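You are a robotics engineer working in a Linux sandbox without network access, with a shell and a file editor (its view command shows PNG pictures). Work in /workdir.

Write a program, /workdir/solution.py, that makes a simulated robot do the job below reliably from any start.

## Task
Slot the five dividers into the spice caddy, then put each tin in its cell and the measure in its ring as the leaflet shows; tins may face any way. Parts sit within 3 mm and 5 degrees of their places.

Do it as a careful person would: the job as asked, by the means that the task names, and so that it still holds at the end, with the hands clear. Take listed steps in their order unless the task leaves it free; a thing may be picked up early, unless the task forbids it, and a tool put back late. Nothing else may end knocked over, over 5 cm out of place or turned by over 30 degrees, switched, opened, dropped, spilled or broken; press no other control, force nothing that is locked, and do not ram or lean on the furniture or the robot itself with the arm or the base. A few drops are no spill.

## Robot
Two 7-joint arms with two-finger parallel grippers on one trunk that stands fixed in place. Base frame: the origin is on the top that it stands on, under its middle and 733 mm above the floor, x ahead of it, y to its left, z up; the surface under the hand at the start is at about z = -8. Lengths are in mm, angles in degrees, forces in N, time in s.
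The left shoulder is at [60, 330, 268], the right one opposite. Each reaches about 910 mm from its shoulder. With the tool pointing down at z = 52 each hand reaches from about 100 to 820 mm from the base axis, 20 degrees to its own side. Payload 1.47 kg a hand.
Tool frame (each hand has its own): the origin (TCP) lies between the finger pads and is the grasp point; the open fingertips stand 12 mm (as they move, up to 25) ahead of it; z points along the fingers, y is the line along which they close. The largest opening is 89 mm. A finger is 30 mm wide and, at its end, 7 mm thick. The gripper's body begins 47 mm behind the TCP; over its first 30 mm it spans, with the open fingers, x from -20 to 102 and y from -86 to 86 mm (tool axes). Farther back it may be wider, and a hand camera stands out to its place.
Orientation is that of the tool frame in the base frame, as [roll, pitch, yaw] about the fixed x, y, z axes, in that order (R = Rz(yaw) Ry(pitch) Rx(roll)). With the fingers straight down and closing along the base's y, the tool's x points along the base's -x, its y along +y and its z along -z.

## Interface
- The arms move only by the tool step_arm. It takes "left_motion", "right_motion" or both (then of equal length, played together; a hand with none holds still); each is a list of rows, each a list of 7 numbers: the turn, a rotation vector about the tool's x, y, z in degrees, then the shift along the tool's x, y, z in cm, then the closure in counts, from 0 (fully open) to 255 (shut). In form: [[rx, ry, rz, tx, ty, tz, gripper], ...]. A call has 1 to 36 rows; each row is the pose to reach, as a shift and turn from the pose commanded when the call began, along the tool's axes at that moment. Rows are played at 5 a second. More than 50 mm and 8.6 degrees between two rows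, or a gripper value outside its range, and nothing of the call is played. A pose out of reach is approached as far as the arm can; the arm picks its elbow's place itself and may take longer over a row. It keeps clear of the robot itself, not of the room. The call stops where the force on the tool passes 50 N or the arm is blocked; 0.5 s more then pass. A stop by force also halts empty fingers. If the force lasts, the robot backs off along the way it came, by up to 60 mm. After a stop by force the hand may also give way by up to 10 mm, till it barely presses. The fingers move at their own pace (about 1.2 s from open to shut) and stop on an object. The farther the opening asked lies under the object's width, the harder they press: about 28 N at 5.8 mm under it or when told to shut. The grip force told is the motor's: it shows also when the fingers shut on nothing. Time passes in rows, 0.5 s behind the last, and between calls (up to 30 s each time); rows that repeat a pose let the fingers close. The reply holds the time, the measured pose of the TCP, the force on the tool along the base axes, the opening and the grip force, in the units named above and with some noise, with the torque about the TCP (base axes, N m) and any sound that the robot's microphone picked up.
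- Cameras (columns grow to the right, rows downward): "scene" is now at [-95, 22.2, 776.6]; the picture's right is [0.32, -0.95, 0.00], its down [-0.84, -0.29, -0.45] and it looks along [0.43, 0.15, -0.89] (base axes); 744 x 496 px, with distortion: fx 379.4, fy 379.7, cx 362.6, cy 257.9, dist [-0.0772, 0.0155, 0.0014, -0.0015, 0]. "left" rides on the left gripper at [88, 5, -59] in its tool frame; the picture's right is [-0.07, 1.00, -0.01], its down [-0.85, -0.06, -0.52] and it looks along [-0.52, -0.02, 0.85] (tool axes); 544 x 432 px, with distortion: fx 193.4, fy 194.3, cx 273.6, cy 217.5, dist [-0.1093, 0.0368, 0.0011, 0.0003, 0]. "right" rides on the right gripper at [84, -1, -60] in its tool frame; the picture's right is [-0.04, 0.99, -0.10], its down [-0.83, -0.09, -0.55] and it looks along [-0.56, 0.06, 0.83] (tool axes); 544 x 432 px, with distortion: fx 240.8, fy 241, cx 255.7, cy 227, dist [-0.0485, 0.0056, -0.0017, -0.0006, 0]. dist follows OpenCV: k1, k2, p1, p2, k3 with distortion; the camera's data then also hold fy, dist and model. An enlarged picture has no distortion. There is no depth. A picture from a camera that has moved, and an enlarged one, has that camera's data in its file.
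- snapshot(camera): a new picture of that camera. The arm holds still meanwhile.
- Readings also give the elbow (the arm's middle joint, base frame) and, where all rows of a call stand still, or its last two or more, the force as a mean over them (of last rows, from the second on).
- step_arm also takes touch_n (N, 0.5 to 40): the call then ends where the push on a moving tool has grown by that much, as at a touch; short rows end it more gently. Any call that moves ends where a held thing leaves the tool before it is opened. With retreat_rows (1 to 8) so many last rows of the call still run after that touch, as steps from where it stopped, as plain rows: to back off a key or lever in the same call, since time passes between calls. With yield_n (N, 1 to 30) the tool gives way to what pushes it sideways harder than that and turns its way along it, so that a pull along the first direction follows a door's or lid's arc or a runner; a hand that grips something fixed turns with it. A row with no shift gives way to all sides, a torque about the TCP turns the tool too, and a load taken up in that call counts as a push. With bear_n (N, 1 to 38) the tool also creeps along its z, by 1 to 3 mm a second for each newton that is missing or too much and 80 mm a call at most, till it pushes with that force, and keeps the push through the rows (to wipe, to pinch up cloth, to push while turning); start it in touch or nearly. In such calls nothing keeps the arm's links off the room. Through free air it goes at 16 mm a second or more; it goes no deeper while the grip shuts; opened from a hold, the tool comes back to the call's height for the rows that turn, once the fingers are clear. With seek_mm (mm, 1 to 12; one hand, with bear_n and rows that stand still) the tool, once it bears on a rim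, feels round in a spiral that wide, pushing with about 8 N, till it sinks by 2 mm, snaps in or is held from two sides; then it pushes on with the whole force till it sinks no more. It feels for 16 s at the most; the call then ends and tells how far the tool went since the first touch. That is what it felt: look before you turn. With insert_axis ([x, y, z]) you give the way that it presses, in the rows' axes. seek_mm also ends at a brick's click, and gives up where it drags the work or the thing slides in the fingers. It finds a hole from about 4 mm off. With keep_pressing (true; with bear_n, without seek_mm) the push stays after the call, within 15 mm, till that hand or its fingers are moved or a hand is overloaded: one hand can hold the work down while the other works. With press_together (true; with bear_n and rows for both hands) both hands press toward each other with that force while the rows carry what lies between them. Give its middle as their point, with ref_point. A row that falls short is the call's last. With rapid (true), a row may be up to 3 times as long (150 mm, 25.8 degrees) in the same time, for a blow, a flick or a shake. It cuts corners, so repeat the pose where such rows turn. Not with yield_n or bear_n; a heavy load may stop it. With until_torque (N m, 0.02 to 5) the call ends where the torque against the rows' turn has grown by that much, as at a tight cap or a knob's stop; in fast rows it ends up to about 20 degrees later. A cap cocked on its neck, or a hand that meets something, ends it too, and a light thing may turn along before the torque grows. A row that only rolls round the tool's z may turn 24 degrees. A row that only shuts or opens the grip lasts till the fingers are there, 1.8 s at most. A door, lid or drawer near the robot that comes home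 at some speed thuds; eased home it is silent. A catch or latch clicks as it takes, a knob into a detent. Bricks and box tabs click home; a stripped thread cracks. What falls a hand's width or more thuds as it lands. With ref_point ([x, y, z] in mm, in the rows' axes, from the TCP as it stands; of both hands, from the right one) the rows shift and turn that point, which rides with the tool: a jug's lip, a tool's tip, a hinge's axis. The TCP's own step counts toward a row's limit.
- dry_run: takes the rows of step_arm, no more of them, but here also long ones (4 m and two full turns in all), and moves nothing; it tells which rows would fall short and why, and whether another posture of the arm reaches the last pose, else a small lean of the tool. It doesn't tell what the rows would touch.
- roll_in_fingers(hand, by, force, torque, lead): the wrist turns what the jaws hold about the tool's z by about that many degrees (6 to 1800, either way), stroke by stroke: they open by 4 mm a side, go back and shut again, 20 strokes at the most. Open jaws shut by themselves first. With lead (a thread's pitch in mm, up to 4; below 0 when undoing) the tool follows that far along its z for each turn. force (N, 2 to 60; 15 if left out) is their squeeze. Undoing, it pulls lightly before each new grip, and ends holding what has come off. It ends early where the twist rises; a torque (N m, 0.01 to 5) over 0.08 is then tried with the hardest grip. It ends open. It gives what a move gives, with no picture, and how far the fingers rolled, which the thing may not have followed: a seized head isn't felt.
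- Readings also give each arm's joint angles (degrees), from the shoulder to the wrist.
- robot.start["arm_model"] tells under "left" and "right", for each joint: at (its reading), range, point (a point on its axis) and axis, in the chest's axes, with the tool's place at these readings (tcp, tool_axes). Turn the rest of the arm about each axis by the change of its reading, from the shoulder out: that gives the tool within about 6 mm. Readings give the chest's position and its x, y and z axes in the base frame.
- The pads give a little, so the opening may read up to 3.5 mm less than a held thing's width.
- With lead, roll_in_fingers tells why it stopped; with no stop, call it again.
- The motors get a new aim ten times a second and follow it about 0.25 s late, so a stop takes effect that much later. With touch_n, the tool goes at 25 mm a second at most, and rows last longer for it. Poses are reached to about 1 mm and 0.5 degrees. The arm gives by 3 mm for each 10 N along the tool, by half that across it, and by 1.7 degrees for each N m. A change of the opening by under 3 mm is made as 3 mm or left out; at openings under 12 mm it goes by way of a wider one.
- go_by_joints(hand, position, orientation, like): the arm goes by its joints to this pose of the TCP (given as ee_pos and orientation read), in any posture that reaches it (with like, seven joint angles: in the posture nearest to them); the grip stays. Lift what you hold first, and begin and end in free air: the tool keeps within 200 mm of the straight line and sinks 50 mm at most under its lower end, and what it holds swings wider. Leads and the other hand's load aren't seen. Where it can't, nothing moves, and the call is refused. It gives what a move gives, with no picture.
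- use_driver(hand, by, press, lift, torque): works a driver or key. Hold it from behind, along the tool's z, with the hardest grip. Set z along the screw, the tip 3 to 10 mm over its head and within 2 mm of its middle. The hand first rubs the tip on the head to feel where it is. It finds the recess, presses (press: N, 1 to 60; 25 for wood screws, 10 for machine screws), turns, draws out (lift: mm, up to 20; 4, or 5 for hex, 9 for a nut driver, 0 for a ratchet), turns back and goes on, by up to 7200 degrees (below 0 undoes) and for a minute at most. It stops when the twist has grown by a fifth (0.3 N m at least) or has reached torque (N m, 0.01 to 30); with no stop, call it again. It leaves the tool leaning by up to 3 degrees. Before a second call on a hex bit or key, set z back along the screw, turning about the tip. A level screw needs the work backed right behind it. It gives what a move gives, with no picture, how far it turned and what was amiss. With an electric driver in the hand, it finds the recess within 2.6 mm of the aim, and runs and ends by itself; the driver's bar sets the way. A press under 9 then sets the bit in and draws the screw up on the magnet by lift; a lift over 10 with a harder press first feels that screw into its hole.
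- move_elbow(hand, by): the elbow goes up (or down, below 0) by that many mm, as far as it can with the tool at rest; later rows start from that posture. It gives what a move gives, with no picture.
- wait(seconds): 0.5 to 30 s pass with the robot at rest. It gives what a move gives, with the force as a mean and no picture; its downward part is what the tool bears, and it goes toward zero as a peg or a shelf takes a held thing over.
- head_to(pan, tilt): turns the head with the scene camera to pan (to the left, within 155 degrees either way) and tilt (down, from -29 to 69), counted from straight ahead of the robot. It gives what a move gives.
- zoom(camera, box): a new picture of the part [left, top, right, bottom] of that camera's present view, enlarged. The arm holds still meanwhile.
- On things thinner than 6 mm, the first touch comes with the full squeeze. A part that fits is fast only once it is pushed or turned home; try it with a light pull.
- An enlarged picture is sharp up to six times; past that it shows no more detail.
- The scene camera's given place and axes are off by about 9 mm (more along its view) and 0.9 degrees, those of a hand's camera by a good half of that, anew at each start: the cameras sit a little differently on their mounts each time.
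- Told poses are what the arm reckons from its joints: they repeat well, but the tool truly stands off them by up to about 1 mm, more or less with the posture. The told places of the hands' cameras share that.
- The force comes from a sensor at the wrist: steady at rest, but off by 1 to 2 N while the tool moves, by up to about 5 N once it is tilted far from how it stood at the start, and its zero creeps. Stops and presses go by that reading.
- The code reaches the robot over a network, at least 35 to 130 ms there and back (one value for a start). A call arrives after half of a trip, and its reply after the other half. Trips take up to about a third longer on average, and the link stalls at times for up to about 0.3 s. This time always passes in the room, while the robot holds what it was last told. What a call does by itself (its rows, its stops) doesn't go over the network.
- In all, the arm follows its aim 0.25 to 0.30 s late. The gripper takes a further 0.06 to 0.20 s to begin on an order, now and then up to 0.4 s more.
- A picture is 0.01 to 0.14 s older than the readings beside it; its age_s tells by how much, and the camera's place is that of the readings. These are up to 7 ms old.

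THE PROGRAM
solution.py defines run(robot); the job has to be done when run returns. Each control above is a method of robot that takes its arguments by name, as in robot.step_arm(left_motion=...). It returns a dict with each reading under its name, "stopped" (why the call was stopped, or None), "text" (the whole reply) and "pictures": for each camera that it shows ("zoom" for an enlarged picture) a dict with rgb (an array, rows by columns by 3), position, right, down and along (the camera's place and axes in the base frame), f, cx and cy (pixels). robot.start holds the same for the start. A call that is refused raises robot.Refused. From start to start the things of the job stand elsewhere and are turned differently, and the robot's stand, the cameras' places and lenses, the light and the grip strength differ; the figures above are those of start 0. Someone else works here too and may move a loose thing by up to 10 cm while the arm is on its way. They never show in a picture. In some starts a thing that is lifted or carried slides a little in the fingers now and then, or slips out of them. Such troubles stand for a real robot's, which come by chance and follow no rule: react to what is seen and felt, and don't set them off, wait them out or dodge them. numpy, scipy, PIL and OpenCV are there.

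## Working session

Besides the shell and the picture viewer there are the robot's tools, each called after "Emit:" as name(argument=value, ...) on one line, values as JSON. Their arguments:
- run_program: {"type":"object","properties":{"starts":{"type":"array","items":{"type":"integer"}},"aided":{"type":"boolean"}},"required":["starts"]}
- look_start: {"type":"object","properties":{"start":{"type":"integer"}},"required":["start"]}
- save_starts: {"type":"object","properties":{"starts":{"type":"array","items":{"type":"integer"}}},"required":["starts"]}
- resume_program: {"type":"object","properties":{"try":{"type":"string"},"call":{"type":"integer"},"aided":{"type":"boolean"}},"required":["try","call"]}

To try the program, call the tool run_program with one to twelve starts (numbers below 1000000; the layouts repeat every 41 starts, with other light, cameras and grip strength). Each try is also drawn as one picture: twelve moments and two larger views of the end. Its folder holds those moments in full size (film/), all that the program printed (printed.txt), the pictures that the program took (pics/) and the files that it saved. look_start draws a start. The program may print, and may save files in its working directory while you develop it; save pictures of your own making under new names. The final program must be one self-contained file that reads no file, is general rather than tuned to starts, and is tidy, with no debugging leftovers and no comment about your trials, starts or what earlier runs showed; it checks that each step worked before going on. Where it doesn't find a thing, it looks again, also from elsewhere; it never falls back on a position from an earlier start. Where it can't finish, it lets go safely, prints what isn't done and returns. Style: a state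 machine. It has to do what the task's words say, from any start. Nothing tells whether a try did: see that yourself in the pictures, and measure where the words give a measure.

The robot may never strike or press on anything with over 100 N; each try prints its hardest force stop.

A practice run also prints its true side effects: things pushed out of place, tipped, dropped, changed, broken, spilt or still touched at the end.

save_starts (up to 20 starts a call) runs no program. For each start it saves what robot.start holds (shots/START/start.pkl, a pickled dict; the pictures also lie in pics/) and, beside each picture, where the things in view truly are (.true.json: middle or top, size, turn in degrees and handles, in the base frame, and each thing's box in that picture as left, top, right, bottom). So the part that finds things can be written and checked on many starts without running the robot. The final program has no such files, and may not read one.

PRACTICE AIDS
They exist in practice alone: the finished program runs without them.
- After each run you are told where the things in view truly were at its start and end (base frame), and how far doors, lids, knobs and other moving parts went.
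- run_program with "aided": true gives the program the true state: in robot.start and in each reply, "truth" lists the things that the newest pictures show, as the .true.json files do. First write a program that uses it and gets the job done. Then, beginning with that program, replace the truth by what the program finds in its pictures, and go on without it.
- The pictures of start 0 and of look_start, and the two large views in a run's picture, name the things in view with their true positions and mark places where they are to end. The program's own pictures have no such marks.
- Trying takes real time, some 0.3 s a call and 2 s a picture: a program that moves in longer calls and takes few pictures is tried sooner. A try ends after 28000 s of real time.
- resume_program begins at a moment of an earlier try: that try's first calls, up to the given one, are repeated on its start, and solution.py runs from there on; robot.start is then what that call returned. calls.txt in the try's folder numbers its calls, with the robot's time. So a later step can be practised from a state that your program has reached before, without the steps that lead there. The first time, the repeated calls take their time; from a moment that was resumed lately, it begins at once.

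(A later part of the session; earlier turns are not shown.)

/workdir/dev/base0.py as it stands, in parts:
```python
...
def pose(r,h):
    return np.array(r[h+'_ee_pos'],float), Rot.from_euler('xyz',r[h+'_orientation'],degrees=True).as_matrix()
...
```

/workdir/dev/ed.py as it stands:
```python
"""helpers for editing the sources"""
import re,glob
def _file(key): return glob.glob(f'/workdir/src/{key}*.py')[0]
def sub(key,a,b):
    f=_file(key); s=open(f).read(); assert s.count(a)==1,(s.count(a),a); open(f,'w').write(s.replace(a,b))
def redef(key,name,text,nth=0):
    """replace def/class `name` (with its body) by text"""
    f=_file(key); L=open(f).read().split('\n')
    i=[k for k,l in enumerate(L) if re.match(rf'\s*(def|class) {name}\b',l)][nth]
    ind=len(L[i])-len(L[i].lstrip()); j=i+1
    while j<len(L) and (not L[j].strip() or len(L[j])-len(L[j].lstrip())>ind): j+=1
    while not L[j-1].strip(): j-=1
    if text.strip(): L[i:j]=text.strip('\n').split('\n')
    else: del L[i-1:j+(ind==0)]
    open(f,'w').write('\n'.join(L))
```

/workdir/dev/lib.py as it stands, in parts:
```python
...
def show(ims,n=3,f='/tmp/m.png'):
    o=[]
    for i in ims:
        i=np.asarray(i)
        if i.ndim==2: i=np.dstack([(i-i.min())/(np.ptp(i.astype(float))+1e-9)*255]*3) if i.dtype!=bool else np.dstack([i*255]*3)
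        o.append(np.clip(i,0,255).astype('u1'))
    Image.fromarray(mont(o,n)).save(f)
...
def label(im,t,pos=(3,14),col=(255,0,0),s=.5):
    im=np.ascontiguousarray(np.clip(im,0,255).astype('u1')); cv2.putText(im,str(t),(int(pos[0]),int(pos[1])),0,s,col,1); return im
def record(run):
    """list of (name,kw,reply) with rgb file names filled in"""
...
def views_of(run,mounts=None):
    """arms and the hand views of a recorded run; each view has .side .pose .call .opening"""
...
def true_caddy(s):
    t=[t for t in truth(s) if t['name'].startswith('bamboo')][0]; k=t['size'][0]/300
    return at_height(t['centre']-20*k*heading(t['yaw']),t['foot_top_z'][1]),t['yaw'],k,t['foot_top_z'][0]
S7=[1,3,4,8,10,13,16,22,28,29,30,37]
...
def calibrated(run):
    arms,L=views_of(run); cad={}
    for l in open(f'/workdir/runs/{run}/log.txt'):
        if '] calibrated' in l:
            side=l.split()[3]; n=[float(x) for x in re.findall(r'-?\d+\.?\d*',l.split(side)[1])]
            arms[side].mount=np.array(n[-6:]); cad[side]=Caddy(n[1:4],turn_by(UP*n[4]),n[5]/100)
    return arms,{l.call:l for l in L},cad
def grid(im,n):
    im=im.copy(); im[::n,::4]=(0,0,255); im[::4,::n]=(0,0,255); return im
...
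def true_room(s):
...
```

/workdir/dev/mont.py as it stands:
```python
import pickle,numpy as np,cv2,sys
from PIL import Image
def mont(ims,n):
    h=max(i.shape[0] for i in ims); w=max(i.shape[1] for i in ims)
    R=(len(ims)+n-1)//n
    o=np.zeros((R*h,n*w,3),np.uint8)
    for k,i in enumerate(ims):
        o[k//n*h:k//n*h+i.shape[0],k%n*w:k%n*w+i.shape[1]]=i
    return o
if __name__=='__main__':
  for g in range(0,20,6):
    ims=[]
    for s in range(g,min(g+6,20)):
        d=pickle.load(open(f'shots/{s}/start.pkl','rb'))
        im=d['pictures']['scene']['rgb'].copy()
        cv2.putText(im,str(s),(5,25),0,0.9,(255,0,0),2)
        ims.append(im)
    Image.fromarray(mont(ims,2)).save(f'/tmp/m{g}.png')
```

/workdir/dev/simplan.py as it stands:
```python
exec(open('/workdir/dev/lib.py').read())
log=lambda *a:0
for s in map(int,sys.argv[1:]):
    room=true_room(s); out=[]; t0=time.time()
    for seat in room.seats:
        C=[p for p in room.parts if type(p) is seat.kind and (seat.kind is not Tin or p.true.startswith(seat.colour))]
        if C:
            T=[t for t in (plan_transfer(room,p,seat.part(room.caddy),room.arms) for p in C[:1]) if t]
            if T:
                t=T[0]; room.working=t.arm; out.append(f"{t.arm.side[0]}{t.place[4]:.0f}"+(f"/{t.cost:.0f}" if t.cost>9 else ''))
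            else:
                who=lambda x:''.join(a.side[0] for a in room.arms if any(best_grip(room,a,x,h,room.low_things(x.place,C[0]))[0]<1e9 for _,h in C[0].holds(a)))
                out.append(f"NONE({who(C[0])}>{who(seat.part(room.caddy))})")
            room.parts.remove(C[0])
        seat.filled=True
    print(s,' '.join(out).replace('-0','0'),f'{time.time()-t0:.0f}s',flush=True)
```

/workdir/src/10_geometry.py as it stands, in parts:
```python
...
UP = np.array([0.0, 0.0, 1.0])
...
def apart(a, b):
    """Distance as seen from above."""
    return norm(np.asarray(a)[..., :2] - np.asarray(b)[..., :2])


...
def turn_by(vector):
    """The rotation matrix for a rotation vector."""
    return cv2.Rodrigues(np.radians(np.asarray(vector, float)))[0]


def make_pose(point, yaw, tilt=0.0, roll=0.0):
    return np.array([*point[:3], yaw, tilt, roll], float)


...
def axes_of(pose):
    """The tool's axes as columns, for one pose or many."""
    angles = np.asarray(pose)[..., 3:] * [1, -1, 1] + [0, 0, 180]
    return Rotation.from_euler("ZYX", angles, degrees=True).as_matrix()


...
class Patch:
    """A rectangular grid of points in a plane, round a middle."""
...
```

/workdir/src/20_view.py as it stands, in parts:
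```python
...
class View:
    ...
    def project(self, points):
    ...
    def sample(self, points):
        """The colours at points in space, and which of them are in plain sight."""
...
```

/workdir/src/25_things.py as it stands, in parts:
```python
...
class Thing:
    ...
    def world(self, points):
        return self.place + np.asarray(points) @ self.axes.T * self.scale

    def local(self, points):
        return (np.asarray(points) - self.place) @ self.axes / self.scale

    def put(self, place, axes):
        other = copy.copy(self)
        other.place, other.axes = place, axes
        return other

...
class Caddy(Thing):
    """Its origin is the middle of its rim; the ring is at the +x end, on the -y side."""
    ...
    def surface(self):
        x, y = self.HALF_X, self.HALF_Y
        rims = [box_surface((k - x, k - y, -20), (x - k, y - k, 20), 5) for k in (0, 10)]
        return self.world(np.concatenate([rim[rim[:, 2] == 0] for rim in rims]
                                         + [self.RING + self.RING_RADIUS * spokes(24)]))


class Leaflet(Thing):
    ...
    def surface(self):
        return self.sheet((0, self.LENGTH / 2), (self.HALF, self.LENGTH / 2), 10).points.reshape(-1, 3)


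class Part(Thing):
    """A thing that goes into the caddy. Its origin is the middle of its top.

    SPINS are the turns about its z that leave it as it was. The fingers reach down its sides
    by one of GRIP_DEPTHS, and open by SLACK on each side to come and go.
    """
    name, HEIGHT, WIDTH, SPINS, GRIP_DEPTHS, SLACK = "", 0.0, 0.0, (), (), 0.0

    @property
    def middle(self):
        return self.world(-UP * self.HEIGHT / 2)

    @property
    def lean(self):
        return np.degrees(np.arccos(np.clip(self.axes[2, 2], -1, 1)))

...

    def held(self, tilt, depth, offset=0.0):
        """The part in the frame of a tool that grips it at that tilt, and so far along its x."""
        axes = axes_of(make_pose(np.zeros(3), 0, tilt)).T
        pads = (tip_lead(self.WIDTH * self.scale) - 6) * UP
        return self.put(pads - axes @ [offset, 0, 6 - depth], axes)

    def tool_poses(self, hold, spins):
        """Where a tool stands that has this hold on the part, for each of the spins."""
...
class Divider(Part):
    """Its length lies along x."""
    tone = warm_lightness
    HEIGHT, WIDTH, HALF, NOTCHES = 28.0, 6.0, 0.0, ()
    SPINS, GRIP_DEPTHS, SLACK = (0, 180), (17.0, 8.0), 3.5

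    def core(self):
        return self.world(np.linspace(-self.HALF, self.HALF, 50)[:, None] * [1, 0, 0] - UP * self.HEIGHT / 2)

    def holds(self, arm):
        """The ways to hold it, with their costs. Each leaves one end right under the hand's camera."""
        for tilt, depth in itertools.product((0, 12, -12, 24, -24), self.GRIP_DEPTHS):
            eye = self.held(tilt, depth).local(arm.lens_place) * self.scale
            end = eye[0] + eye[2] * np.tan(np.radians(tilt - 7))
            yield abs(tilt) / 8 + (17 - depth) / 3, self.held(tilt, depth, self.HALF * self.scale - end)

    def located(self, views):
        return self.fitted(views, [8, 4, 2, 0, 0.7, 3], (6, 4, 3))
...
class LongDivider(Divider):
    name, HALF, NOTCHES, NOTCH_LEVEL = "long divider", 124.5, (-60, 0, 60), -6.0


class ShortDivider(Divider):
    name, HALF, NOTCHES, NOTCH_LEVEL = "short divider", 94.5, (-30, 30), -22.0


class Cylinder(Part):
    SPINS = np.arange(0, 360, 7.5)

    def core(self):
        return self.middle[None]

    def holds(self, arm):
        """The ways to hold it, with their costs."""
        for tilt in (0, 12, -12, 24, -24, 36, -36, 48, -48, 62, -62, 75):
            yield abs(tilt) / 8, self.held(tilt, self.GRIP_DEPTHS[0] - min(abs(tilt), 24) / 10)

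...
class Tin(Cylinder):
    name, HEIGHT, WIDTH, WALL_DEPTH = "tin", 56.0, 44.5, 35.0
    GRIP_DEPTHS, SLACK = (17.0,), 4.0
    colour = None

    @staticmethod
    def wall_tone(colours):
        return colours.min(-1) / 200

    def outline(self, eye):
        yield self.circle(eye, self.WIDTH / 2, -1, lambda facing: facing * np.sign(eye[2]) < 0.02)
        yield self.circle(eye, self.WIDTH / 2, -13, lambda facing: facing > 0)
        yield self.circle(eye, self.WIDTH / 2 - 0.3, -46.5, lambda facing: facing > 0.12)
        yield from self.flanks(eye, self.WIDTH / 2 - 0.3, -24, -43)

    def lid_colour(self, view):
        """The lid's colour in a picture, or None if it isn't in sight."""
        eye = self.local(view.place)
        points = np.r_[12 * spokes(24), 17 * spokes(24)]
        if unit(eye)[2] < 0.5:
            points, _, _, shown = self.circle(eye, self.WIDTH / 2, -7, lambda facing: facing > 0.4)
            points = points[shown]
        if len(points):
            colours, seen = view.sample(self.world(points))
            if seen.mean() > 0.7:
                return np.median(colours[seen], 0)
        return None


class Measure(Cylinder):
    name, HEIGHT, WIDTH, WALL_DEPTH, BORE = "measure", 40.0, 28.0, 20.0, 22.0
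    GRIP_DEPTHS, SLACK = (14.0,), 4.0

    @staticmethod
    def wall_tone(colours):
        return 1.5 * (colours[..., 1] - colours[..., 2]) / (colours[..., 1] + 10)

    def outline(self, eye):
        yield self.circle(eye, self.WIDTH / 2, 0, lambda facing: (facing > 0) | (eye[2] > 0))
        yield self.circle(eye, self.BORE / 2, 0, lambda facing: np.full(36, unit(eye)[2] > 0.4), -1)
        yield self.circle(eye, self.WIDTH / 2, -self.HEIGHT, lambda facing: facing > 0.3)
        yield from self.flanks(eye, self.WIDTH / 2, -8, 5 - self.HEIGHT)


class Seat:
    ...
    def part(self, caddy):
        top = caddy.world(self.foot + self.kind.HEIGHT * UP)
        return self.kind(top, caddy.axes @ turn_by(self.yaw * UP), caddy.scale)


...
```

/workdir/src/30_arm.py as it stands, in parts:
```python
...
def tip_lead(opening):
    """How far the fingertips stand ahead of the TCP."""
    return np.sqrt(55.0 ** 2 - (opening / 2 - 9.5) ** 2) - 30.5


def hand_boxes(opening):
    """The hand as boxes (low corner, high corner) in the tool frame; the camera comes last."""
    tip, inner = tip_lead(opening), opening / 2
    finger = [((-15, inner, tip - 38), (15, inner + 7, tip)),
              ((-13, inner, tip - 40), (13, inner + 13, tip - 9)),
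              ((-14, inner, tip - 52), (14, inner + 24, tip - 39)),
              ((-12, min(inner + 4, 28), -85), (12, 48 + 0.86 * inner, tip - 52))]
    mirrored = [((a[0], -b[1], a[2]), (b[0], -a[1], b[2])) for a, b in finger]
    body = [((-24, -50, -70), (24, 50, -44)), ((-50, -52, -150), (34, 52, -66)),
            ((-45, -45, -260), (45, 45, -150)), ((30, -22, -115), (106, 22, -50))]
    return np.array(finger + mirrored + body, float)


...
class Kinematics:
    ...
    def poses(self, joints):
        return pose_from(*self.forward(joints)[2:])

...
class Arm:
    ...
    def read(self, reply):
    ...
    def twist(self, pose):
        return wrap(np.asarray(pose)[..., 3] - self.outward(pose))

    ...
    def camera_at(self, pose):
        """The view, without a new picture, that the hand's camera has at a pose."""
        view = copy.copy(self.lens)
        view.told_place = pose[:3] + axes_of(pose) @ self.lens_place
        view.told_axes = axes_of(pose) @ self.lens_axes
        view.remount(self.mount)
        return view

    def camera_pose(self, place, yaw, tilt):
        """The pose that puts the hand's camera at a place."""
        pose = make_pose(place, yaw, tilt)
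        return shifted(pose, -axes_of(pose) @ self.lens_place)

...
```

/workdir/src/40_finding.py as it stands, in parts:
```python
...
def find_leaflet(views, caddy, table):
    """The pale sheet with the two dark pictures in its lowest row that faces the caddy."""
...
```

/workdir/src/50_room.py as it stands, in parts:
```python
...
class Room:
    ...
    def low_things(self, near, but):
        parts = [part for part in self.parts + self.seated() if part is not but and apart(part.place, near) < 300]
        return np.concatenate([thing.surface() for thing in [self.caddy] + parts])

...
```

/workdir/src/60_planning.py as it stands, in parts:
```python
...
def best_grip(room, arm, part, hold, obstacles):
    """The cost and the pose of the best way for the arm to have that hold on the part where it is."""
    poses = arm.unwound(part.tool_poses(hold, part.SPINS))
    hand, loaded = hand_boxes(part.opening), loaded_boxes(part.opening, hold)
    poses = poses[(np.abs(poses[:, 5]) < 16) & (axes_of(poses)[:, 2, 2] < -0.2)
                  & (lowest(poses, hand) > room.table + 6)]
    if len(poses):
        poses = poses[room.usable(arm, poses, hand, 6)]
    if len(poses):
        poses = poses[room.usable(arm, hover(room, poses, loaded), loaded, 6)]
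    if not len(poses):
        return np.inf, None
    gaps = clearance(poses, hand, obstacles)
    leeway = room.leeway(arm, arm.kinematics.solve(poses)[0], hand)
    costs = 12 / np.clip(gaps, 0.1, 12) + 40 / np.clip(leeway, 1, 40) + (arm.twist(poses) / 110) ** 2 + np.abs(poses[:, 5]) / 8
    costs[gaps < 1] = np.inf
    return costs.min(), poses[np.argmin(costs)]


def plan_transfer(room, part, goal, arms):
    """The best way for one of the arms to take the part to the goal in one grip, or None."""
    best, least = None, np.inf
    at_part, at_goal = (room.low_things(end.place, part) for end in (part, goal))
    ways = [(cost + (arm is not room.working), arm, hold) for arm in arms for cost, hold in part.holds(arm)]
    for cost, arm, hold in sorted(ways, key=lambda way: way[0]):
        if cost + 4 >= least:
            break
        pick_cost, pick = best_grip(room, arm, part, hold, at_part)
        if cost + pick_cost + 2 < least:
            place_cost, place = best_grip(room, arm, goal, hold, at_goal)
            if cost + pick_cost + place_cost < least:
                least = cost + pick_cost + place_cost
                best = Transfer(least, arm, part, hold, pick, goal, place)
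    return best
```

```bash
cd /workdir && cat > /tmp/e.py <<'EOF'
exec(open('/workdir/dev/ed.py').read())
redef('25','holds','''
    def holds(self, arm):
        """The ways to hold it, with their costs. Each leaves one end in sight of the hand's camera."""
        for tilt, offset in itertools.product((0, 12, -12, 24, -24, 36), self.GRIP_OFFSETS):
            hold = self.held(tilt, offset * self.scale)
            if arm.would_see(hold.world([self.HALF + 4, 0, 0])):
                yield abs(tilt) / 8 + offset / 20, hold
''')
redef('25','holds','''
    def holds(self, arm):
        """The ways to hold it, with their costs."""
        for tilt in (0, 12, -12, 24, -24, 36, -36, 46, -46, 56, 66):
            yield abs(tilt) / 8, self.held(tilt)
''',1)
redef('25','held','''
    def held(self, tilt, offset=0.0):
        """The part in the frame of a tool that grips it at that tilt, and so far along its x."""
        axes = axes_of(make_pose(np.zeros(3), 0, tilt)).T
        pads = (tip_lead(self.WIDTH * self.scale) - 6) * UP
        depth = self.GRIP_DEPTH - min(abs(tilt), 30) / 10
        return self.put(pads - axes @ [offset, 0, 6 - depth], axes)
''')
sub('25','by one of GRIP_DEPTHS, and','by GRIP_DEPTH, and')
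sub('25','name, HEIGHT, WIDTH, SPINS, GRIP_DEPTHS, SLACK = "", 0.0, 0.0, (), (), 0.0','name, HEIGHT, WIDTH, SPINS, GRIP_DEPTH, SLACK = "", 0.0, 0.0, (), 17.0, 4.0')
sub('25','''    HEIGHT, WIDTH, HALF, NOTCHES = 28.0, 6.0, 0.0, ()
    SPINS, GRIP_DEPTHS, SLACK = (0, 180), (17.0, 8.0), 3.5
''','''    HEIGHT, WIDTH, SPINS, HALF, GRIP_OFFSETS = 28.0, 6.0, (0, 180), 0.0, ()
''')
sub('25','name, HALF, NOTCHES, NOTCH_LEVEL = "long divider", 124.5, (-60, 0, 60), -6.0','name, HALF, GRIP_OFFSETS = "long divider", 124.5, (30, 40, 50, 80)')
sub('25','name, HALF, NOTCHES, NOTCH_LEVEL = "short divider", 94.5, (-30, 30), -22.0','name, HALF, GRIP_OFFSETS = "short divider", 94.5, (0, 8, 54, 62)')
sub('25','    GRIP_DEPTHS, SLACK = (17.0,), 4.0\n','')
sub('25','    GRIP_DEPTHS, SLACK = (14.0,), 4.0\n','    GRIP_DEPTH = 14.0\n')
sub('30','''    def camera_pose(''','''    def would_see(self, point):
        """Whether a point in the tool's frame lies inside the camera's picture."""
        pixel = self.camera_at(self.pose).project(self.pose[:3] + axes_of(self.pose) @ point)
        return np.all((pixel > 4) & (pixel < np.array(self.lens.rgb.shape[1::-1]) - 4))

    def camera_pose(''')
EOF
python3 /tmp/e.py
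export OMP_NUM_THREADS=1 OPENBLAS_NUM_THREADS=1; sed -i 's|out.append(f"{t.arm.side\[0\]}{t.place\[4\]:.0f}"+|out.append(f"{t.arm.side[0]}{t.place[4]:.0f}"+(f"@{t.hold.local([0,0,18])[0]:.0f}" if "div" in seat.name else "")+|' dev/simplan.py; (python3 dev/simplan.py $(seq 0 20) > /tmp/a.txt & python3 dev/simplan.py $(seq 21 40) > /tmp/b.txt; wait); cat /tmp/a.txt /tmp/b.txt | awk '{ if ($0 ~ /NONE/) print; else print $1,$2,$3,$4,$5,$6}'
python3 - <<'EOF'
exec(open('/workdir/dev/lib.py').read())
for s in range(41):
    room=true_room(s)
    for p in room.parts:
        d=min(apart(p.place,a.kinematics.shoulder) for a in room.arms)
        if d>740: print(s,p.true,p.place,round(d),p.lean.round())
EOF
```

```text
0 l0@30 l0@30 l-12@0 l0@0 l0@0
1 l0@30 l0@30 l0@0 l0@0 l-24@0
2 r0@30 r0@30 r0@0 r0@0 r0@0
3 l0@30 l0@30 r0@0 r0@0 r0@0
4 r0@40 r0@40 r12@0 r12@0 r12@0
5 l0@30 l0@30 l0@0 l0@0 l12@0
6 l0@30 l0@30 l0@0 l0@0 l0@0
7 r0@30 r0@30 r0@0 r0@0/13 r0@0
8 r0@30/9 r12@30 r12@0 r0@0 r0@0
9 r0@30 r0@30 r0@0 r0@0 r0@0 r0 l12 r-24/11 l0 NONE(>lr) l12 l0 l-12 l12 NONE(>lr) 4s
10 r0@30 r0@30 r0@0 r0@0 r0@0 l0 l0 l0 l0 l0 l0 l0 NONE(l>lr) l12 l12 2s
11 l0@30 l0@30 l-12@0 l-12@0 l0@0
12 r0@30 r0@30 NONE(>lr) r0@0 r0@0 l0 l0 l0 l0 l12 l0 l0 l0 l12 l0 2s
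13 l0@30 l0@30 l0@0 l0@0 l-12@0
14 r0@30 r0@30 NONE(>r) r0@0 r0@0 r0 r0 l12 l0 r0 r0 l12 l0 r24 r0 3s
15 r0@30/10 r0@30 r0@0 r0@0 r0@0
16 l0@30 l0@30 l0@0 l-12@0 r0@0
17 r0@30 r0@30 r0@0 r0@0 r0@0
18 r0@30 r0@30 r0@0 r0@0 r0@0
19 r0@30 r0@30 r0@0 r0@0 r0@0
20 r0@30 r0@30 r0@0 r0@0 r0@0
21 r0@30 r0@30 r0@0 r0@0 r0@0
22 l0@30 l0@40 l-12@0 l0@0 l0@0
23 r0@30 r0@30 r0@0 r0@0 r0@0
24 r0@30 r0@30 r0@0 r0@0 r0@0
25 r0@30 r0@30 r0@0 r0@0 r0@0
26 l0@30 l0@30 l0@0 l0@0 l0@0
27 r0@30 r0@30/11 r0@0 r0@0 r0@0
28 r0@30 r0@30 r0@0 r0@0 r0@0
29 r0@30 r12@30 r12@0 r0@0 r0@0
30 r0@30 r0@30 r0@0 r0@0 r0@0
31 r0@30 r0@30 r0@0 r0@0 r0@0
32 l0@30 l0@40/9 l-24@54/12 l-12@0 l0@0
33 l0@30 l0@30 l0@0 l0@0 l0@0
34 r0@30 r-24@30/14 r0@0 r0@0 r0@0
35 r0@30 r0@30 r0@0 r0@0 r0@0
36 l0@50/11 l0@30 l0@0 l0@0 l-12@0
37 r0@30 r0@30 NONE(r>l) r0@0 r0@0 r12 r0 NONE(>lr) l12 r-24/11 l24 l12 l0 r24 l12 5s
38 r0@30 r0@30 r0@0 r0@0 r0@0
39 r0@30 r0@30 r0@0 r0@0 r0@0
40 r0@30 r0@30 r0@0 r0@0 r0@0
4 cayenne tin [ 803.    358.   -120.25] 743 0.0
8 cayenne tin [ 820.    440.   -120.07] 768 0.0
8 juniper tin [ 848.    359.   -120.07] 788 0.0
8 paprika tin [ 822.    228.   -120.07] 769 0.0
15 fennel tin [ 850.    224.   -118.91] 797 0.0
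15 juniper tin [ 841.    305.   -118.91] 782 0.0
15 nigella tin [ 826.    131.   -118.91] 792 0.0
17 fennel tin [ 796.    238.   -127.31] 742 0.0
19 cayenne tin [ 827.    368.   -124.88] 768 0.0
20 juniper tin [ 837.    240.   -123.84] 782 0.0
21 nigella tin [ 834.    382.   -127.56] 776 0.0
24 paprika tin [ 813.    220.   -122.21] 761 0.0
28 fennel tin [ 798.    219.   -118.91] 746 0.0
28 nigella tin [ 818.    385.   -118.91] 760 0.0
28 paprika tin [ 851.    288.   -118.91] 792 0.0
```

```bash
cd /workdir && python3 - <<'EOF'
exec(open('/workdir/dev/lib.py').read())
for s,key in ((9,'tin'),(12,'div'),(14,'div'),(37,'tin')):
    room=true_room(s); print(s,room.caddy.place,room.leaflet.place,room.leaflet.yaw)
    for p in room.parts:
        if key in p.true:
            gap=min(np.min(cKDTree(q.surface()).query(p.surface())[0]) for q in room.parts if q is not p)
            if key=='div' or gap<14 or p.lean>2: print('  ',p.true,p.place,round(p.yaw),p.lean.round(),round(gap,1))
for s in range(41):
    room=true_room(s)
    print(s,[round(min(np.min(cKDTree(q.surface()).query(p.surface())[0]) for p in room.parts if key in p.true for q in room.parts+[room.caddy] if q is not p)) for key in('div','tin')],end='; ')
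EOF
```

```text
9 [ 623.67  -61.   -138.  ] [ 447.53 -192.25 -177.  ] 78.0
   cinnamon tin [ 410.79  109.54 -112.81] -83 13.0 43.6
12 [ 560.88  -67.47 -139.  ] [ 396.79  -85.48 -179.  ] 98.0
   long caddy divider [ 616.   -456.   -145.53] 12 0.0 21.6
   long caddy divider [ 623.   -422.   -145.53] 10 0.0 21.6
   short caddy divider [ 614.   -376.   -145.53] 10 0.0 13.4
   short caddy divider [ 622.   -353.   -145.53] 11 0.0 13.4
   short caddy divider [ 580.   -275.   -145.53] 3 0.0 64.9
14 [ 588.34 -171.94 -137.  ] [ 398.34 -171.94 -176.  ] 90.0
   long caddy divider [ 491.   -606.   -142.72] 11 0.0 16.8
   long caddy divider [ 482.   -560.   -142.72] 22 0.0 16.8
   short caddy divider [ 473.   -515.   -142.72] 11 0.0 17.9
   short caddy divider [ 481.   -489.   -142.72] 11 0.0 17.9
   short caddy divider [ 447.   -429.   -142.72] 23 0.0 42.4
37 [ 670.35  -89.41 -144.  ] [ 480.35  -89.41 -184.  ] 90.0
   caraway tin [ 510.    261.   -122.07] 36 0.0 12.7
   cayenne tin [ 511.    111.   -122.07] -90 0.0 12.4
   cinnamon tin [ 453.    106.   -122.07] -36 0.0 12.4
   fennel tin [ 640.    203.   -122.07] -48 0.0 12.1
   nigella tin [ 565.    281.   -122.07] 73 0.0 12.7
   oregano tin [ 583.    192.   -122.07] 115 0.0 12.1
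0 [19, 25]; 1 [19, 19]; 2 [36, 16]; 3 [19, 17]; 4 [40, 24]; 5 [23, 12]; 6 [21, 15]; 7 [18, 14]; 8 [17, 13]; 9 [40, 22]; 10 [36, 25]; 11 [21, 19]; 12 [13, 15]; 13 [23, 22]; 14 [17, 23]; 15 [14, 14]; 16 [19, 15]; 17 [23, 13]; 18 [21, 21]; 19 [17, 14]; 20 [22, 22]; 21 [15, 31]; 22 [11, 16]; 23 [17, 13]; 24 [15, 13]; 25 [38, 16]; 26 [20, 14]; 27 [15, 14]; 28 [12, 15]; 29 [15, 32]; 30 [14, 21]; 31 [23, 13]; 32 [17, 12]; 33 [20, 21]; 34 [14, 14]; 35 [16, 24]; 36 [15, 18]; 37 [16, 12]; 38 [13, 27]; 39 [26, 18]; 40 [15, 14]; 
```

```bash
cd /workdir && python3 - <<'EOF'
exec(open('/workdir/dev/lib.py').read())
arms,L,cad=calibrated('009_start13'); ims=[]
for c in (10,17):
    v=L[c](); R=axes_of(v.pose); o=L[c].opening; tip=tip_lead(o)
    for x in (15,8):
        P=Patch(v.pose[:3]+R@[x,o/2+10,tip-25],(25,35),0.125,R[:,1],-R[:,2])
        im=255*(v.sample(P.points)[0]/255)**.55; ims.append(label(grid(im,40),f'{c} x={x}'))
show(ims,4)
EOF
```

```text
(no output)
```

View /tmp/m.png

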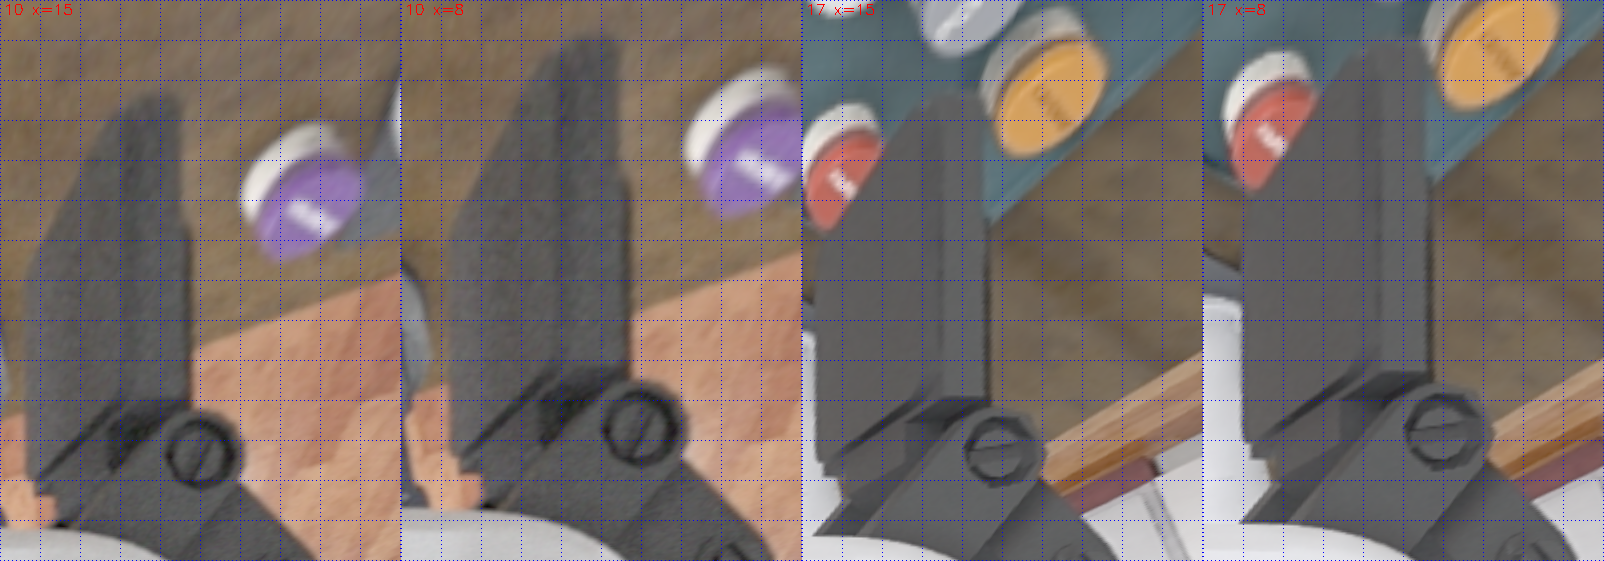

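```bash
cd /workdir && cat > /tmp/e.py <<'EOF'
exec(open('/workdir/dev/ed.py').read())
sub('30','(13, inner + 13, tip - 9)','(13, inner + 13, tip - 13)')
sub('25','''        for tilt, offset in itertools.product((0, 12, -12, 24, -24, 36), self.GRIP_OFFSETS):
            hold = self.held(tilt, offset * self.scale)
            if arm.would_see(hold.world([self.HALF + 4, 0, 0])):
                yield abs(tilt) / 8 + offset / 20, hold
''','''        for tilt, depth, offset in itertools.product((0, 12, -12, 24, -24, 36), (17, 10), self.GRIP_OFFSETS):
            hold = self.held(tilt, depth, offset * self.scale)
            if arm.would_see(hold.world([self.HALF + 4, 0, 0])):
                yield abs(tilt) / 8 + (17 - depth) / 3 + offset / 20, hold
''')
sub('25','yield abs(tilt) / 8, self.held(tilt)','yield abs(tilt) / 8, self.held(tilt, self.GRIP_DEPTH)')
redef('25','held','''
    def held(self, tilt, depth, offset=0.0):
        """The part in the frame of a tool that grips it at that tilt, so deep and so far along its x."""
        axes = axes_of(make_pose(np.zeros(3), 0, tilt)).T
        pads = (tip_lead(self.WIDTH * self.scale) - 6) * UP
        return self.put(pads - axes @ [offset, 0, 6 - depth + min(abs(tilt), 30) / 10], axes)
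''')
sub('25','''The fingers reach down its sides
    by GRIP_DEPTH, and open by SLACK on each side to come and go.''','''To come and go, the fingers
    open by SLACK on each side of it.''')
sub('25','name, HEIGHT, WIDTH, SPINS, GRIP_DEPTH, SLACK = "", 0.0, 0.0, (), 17.0, 4.0','name, HEIGHT, WIDTH, SPINS, SLACK = "", 0.0, 0.0, (), 4.0')
sub('25','HEIGHT, WIDTH, SPINS, HALF, GRIP_OFFSETS = 28.0, 6.0, (0, 180), 0.0, ()','HEIGHT, WIDTH, SPINS, SLACK, HALF, GRIP_OFFSETS = 28.0, 6.0, (0, 180), 3.2, 0.0, ()')
sub('25','    SPINS = np.arange(0, 360, 7.5)\n','    SPINS, GRIP_DEPTH = np.arange(0, 360, 7.5), 17.0\n')
sub('60','''    costs = 12 / np.clip(gaps, 0.1, 12) + 40 / np.clip(leeway, 1, 40) + (arm.twist(poses) / 110) ** 2 + np.abs(poses[:, 5]) / 8
    costs[gaps < 1] = np.inf
''','''    costs = 20 * np.exp(-gaps / 2) + 20 * np.exp(-leeway / 10) + (arm.twist(poses) / 110) ** 2 + np.abs(poses[:, 5]) / 8
    costs[gaps < -1] = np.inf
''')
sub('60','if cost + 4 >= least','if cost + 1 >= least')
sub('60','if cost + pick_cost + 2 < least','if cost + pick_cost < least')
EOF
python3 /tmp/e.py
python3 - <<'EOF'
exec(open('/workdir/dev/lib.py').read())
for s,key in ((9,'garlic'),(9,'poppy'),(37,'cinnamon'),(10,'oregano')):
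    room=true_room(s); p=[p for p in room.parts if key in p.true][0]; print(s,p.place,p.axes[:,2],room.leaflet.local(p.place))
    goal=[x for x in room.seats if x.colour==key][0].part(room.caddy)
    for a in room.arms:
        print(a.side,[(round(c*8),round(best_grip(room,a,p,h,room.low_things(p.place,p))[0],1),round(best_grip(room,a,goal,h,room.low_things(goal.place,p))[0],1)) for c,h in p.holds(a)])
EOF
python3 dev/simplan.py 12 14 22 37 9
```

```text
9 [ 379.    295.   -116.07] [0. 0. 1.] [462.35 168.34  60.93]
left [(0, inf, inf), (12, inf, inf), (12, inf, inf), (24, inf, np.float64(0.4)), (24, inf, np.float64(1.8)), (36, inf, np.float64(0.4)), (36, inf, np.float64(1.7)), (46, inf, np.float64(0.4)), (46, inf, np.float64(1.7)), (56, inf, np.float64(0.5)), (66, inf, np.float64(2.4))]
right [(0, inf, inf), (12, inf, np.float64(0.4)), (12, inf, np.float64(1.3)), (24, inf, np.float64(0.4)), (24, inf, np.float64(1.4)), (36, inf, np.float64(0.4)), (36, inf, np.float64(1.5)), (46, inf, np.float64(0.4)), (46, inf, np.float64(1.9)), (56, inf, np.float64(1.0)), (66, inf, inf)]
9 [ 402.    211.   -116.07] [0. 0. 1.] [384.97 128.37  60.93]
left [(0, inf, np.float64(0.6)), (12, inf, np.float64(0.6)), (12, inf, np.float64(0.7)), (24, inf, np.float64(0.6)), (24, inf, np.float64(0.9)), (36, inf, np.float64(0.6)), (36, inf, np.float64(1.0)), (46, inf, np.float64(0.7)), (46, inf, np.float64(1.2)), (56, inf, inf), (66, inf, inf)]
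right [(0, inf, np.float64(0.6)), (12, inf, np.float64(0.5)), (12, inf, np.float64(0.7)), (24, inf, np.float64(0.4)), (24, inf, np.float64(0.9)), (36, inf, np.float64(0.4)), (36, inf, np.float64(1.1)), (46, inf, np.float64(0.7)), (46, inf, np.float64(1.1)), (56, inf, inf), (66, inf, inf)]
37 [ 453.    106.   -122.07] [0. 0. 1.] [195.41  27.35  61.93]
left [(0, inf, inf), (12, inf, inf), (12, inf, inf), (24, inf, np.float64(0.4)), (24, inf, np.float64(2.0)), (36, inf, np.float64(0.4)), (36, inf, np.float64(1.8)), (46, inf, np.float64(0.4)), (46, inf, np.float64(1.6)), (56, inf, np.float64(0.5)), (66, inf, inf)]
right [(0, inf, np.float64(0.6)), (12, inf, np.float64(0.6)), (12, inf, np.float64(0.6)), (24, inf, np.float64(0.6)), (24, inf, np.float64(0.5)), (36, inf, np.float64(8.9)), (36, inf, np.float64(0.7)), (46, inf, inf), (46, inf, np.float64(0.9)), (56, inf, inf), (66, inf, inf)]
10 [ 579.03  355.82 -155.55] [ 0.96 -0.28  0.02] [ 381.7  -151.04   24.45]
left [(0, inf, np.float64(0.8)), (12, inf, np.float64(0.8)), (12, inf, np.float64(0.7)), (24, inf, np.float64(0.8)), (24, inf, np.float64(0.6)), (36, inf, np.float64(6.1)), (36, inf, np.float64(0.7)), (46, inf, np.float64(17.3)), (46, inf, np.float64(0.9)), (56, np.float64(inf), inf), (66, np.float64(inf), inf)]
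right [(0, inf, np.float64(0.5)), (12, inf, np.float64(0.5)), (12, inf, np.float64(0.5)), (24, inf, np.float64(0.4)), (24, inf, np.float64(1.2)), (36, inf, np.float64(0.4)), (36, inf, np.float64(1.4)), (46, inf, np.float64(0.5)), (46, inf, np.float64(1.6)), (56, inf, np.float64(4.9)), (66, inf, inf)]
12 r0@30 r0@30 r0@0 r0@0 r0@0 l0 l0 l0 l0 l12 l0 l0 l0 l12 l0 2s
14 r0@30 r0@30 r0@0 r0@0 r0@0 r0 r0 l12 l0 r0 r0 l12 l0 r24 r0 2s
22 l0@30 l0@50 l-12@0 l0@0 l0@0 l0 l-12 l0 l0 r0 r0 r0 r0 r-12 r0 2s
37 r0@30 r0@30 NONE(r>l) r0@0 r0@0 r12 r0 NONE(>lr) l12 r-24 l24 l12 l0 r24 l12 6s
9 r0@30 r0@30 r0@0 r0@0 r0@0 r0 l12 r-24 l0 NONE(>lr) l12 l0 l-12 l12 NONE(>lr) 4s
```

```bash
cd /workdir && python3 - <<'EOF'
exec(open('/workdir/dev/lib.py').read())
ims=[]
for run,s in [(f'007_start{s}',s) for s in (1,3,13,16,22,4,8,10,28,30,37)]+[('006_start9',9)]:
    arms,L=views_of(run); p,yaw,k,tz=true_caddy(s)
    P=Patch([450,0,tz],(900,550),3.5,(0,-1,0),(-1,0,0))
    V=[l() for l in L][:12]
    S=[v.sample(P.points) for v in V]
    A=np.array([np.where(m[...,None],c,np.nan) for c,m in S]); im=np.nan_to_num(np.nanmedian(A,0))
    im=label(255*(im/255)**.7,s)
    for x in range(0,1000,200): im[int((1000-x)/3.5),::6]=(0,0,255)
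    ims.append(im)
show(ims,3)
EOF
```

```text
<stdin>:8: RuntimeWarning: All-NaN slice encountered
Traceback (most recent call last):
  File "<stdin>", line 4, in <module>
  File "<string>", line 60, in views_of
  File "<string>", line 29, in record
FileNotFoundError: [Errno 2] No such file or directory: '/workdir/runs/006_start9/rec.pkl'
```

View /tmp/m.png

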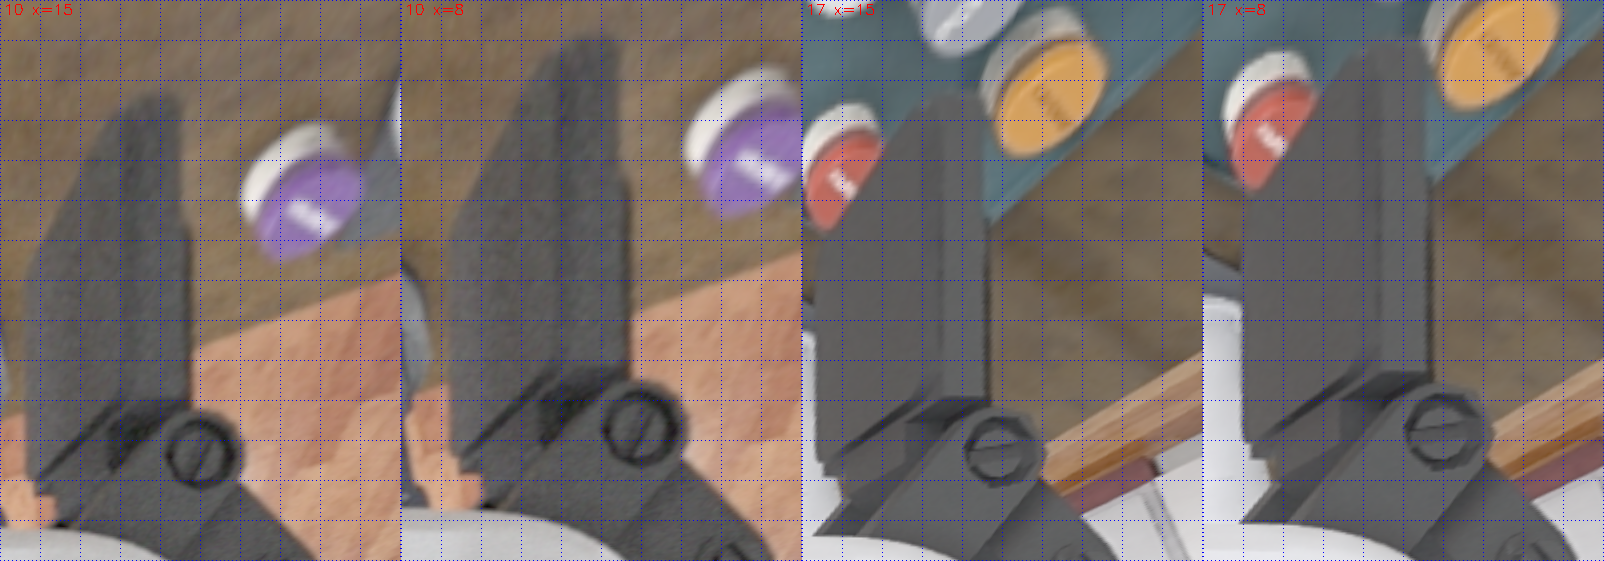

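```bash
cd /workdir && python3 - 2>/dev/null <<'EOF'
exec(open('/workdir/dev/lib.py').read())
ims=[]
for run,s in [(f'007_start{s}',s) for s in (1,3,13,16,22,4,8,10,28,29,30,37)]:
    arms,L=views_of(run); p,yaw,k,tz=true_caddy(s)
    P=Patch([450,0,tz],(900,550),3.5,(0,-1,0),(-1,0,0))
    V=[l() for l in L][:12]
    S=[v.sample(P.points) for v in V]
    A=np.array([np.where(m[...,None],c,np.nan) for c,m in S]); im=np.nan_to_num(np.nanmedian(A,0))
    im=label(255*(im/255)**.7,s)
    for x in range(0,1000,200): im[int((1000-x)/3.5),::6]=(0,0,255)
    ims.append(im)
show(ims,3)
EOF
```

```text
(no output)
```

View /tmp/m.png

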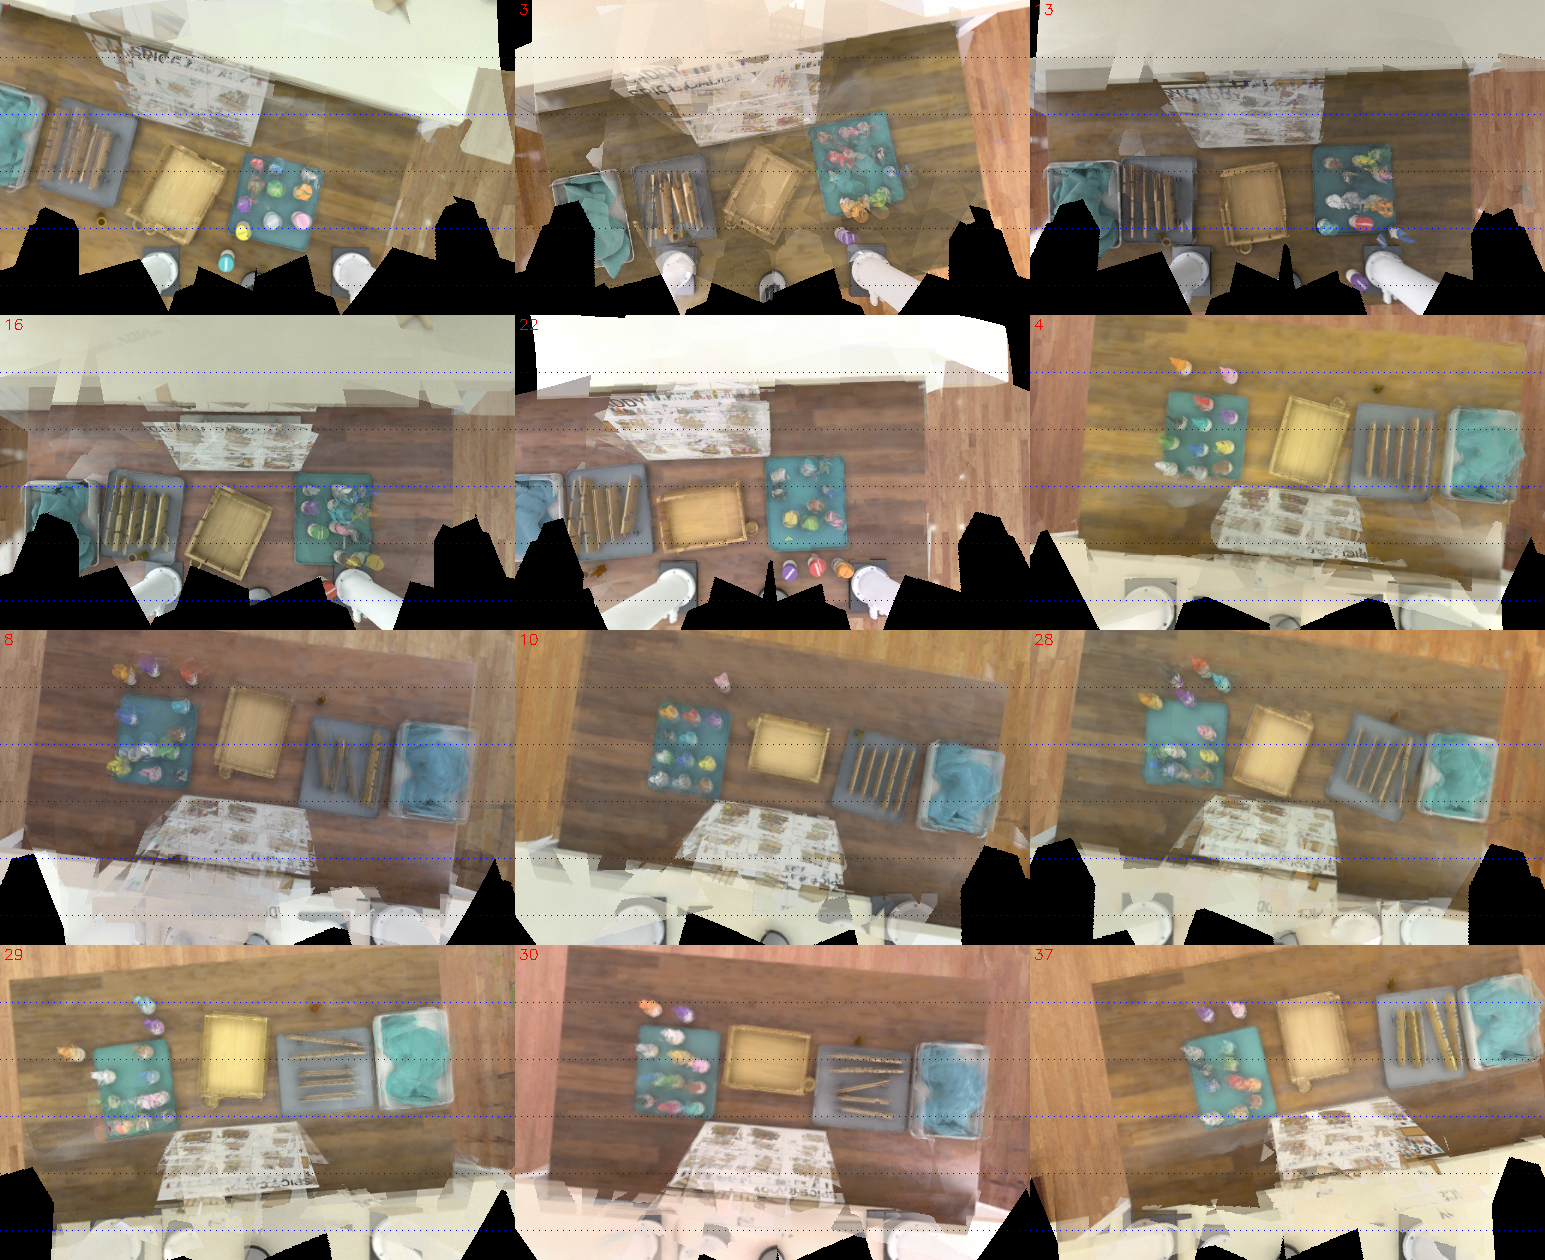

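```bash
cd /workdir && python3 - <<'EOF'
exec(open('/workdir/dev/lib.py').read())
log=lambda *a:0
for s in S7:
    arms,L=views_of(f'007_start{s}'); p,yaw,k,tz=true_caddy(s); V=[l() for l in L][:12]
    lf=find_leaflet(V,Caddy(p,turn_by(UP*yaw),k),tz); pickle.dump((lf.place,lf.axes),open(f'/workdir/dev/leaf{s}.pkl','wb')); print(s,lf.place,lf.yaw)
EOF
python3 dev/simplan.py 1 3 4 8 13 16 22 28 29 30 37
python3 - <<'EOF'
exec(open('/workdir/dev/lib.py').read())
R=record('009_start10')
print(R[1][2]['text'][:1500]); print([k for k in R[1][2]])
EOF
```

```text
1 [543.14 225.83  -3.  ] -104.0
3 [527.7   45.19  -6.  ] -78.0
4 [ 390.75  -27.75 -178.  ] 84.0
8 [ 404.86   42.54 -178.  ] 84.0
10 [ 374.95  -11.04 -180.  ] 82.0
13 [491.13  93.72  -6.  ] -86.0
16 [456.54  56.95  -4.  ] -87.99999999999999
22 [496.46 219.67  -9.  ] -86.0
28 [ 404.74   52.6  -175.  ] 82.0
29 [ 372.44   80.89 -180.  ] 96.00000000000001
30 [ 371.71   21.87 -185.  ] 86.0
37 [ 441.53 -144.99 -184.  ] 100.0
1 l0@30 l0@30 l0@0 l0@0 l-24@0 l0 l0 r0 r0 r0 r0 r-12 r0 r0 r0 r0 2s
3 l0@30 l0@30 r0@0 r0@0 r0@0 r0 l0 l0 l0 r0 l0 r0 r0 r0 r0 3s
4 r0@40 r0@40 r12@0 r12@0 r12@0 l0 l12 l0 l0 l0 l0 l0 l12 l0 l0 2s
8 r0@30 r12@30 r12@0 r0@0 r0@0 l24 l24 l0 l0 l12 l24 l0 l0 l24 l0 2s
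13 l0@30 l0@30 l0@0 l0@0 l-12@0 l12 l0 l0 l0 l0 r-36/10 r0 r0 l0 l0 3s
16 l0@30 l0@30 l-12@0 l-12@0 r0@0 r0 r0 r-36 r0 r0 r0 l0 l-12 r-36 r0 3s
22 l0@30 l0@50 l-12@0 l0@0 l0@0 l0 l-12 l0 l0 r0 r0 r0 r0 r-12 r0 2s
28 r0@30 r0@30 r0@0 r0@0 r0@0 l0 l12 l0 l12 l0 l0 l24 l0 l-36 l0 2s
29 r0@30 r12@30 r12@0 r0@0 r0@0 l0 l0 l0 l12 l0 l0 l0 l0 l0 l0 2s
30 r0@30 r0@30 r0@0 r0@0 r0@0 l0 l12 l0 r0 l0 l0 l0 l0 l0 l0 2s
37 r0@30 r0@30 NONE(r>l) r0@0 r0@0 r12 r0 r0 l12 r24 l24 l12 l0 l24 l12 5s
t: 2.2
left_ee_pos: [555.5, 358.5, 380.1]
left_orientation: [179.9, -0.1, -179.8]
left_wrist_force: [0.2, -0.1, 0.0]
left_moment: [0.02, 0.02, 0.0]
left_grip_width: 88.8
left_finger_force: 0.0
left_joint angles: [50.1, 8.7, -59.1, 86.1, 7.3, 89.6, 171.5]
left_elbow: [139.8, 304.1, 554.0]
right_ee_pos: [490.9, -160.3, 170.1]
right_orientation: [-180.0, 0.0, 179.8]
right_wrist_force: [0.0, 0.0, 0.0]
right_moment: [0.01, 0.0, 0.0]
right_grip_width: 88.8
right_finger_force: 0.1
right_joint angles: [-59.1, 27.5, 87.7, 122.2, -31.9, 60.8, -134.6]
right_elbow: [175.9, -420.8, 527.0]
left joints allow a turn about the tool's z of: [350.0, -40.0]
chest position: [-0.1, -0.0, 268.1]
chest axes: [[1.0, 0.0, 0.0], [0.0, 1.0, 0.0], [0.0, 0.0, 1.0]]
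['stopped', 'text', 't', 'left_ee_pos', 'left_orientation', 'left_wrist_force', 'left_moment', 'left_grip_width', 'left_finger_force', 'left_joint angles', 'left_elbow', 'right_ee_pos', 'right_orientation', 'right_wrist_force', 'right_moment', 'right_grip_width', 'right_finger_force', 'right_joint angles', 'right_elbow', "left joints allow a turn about the tool's z of", 'chest position', 'chest axes', 'truth', 'pictures']
```

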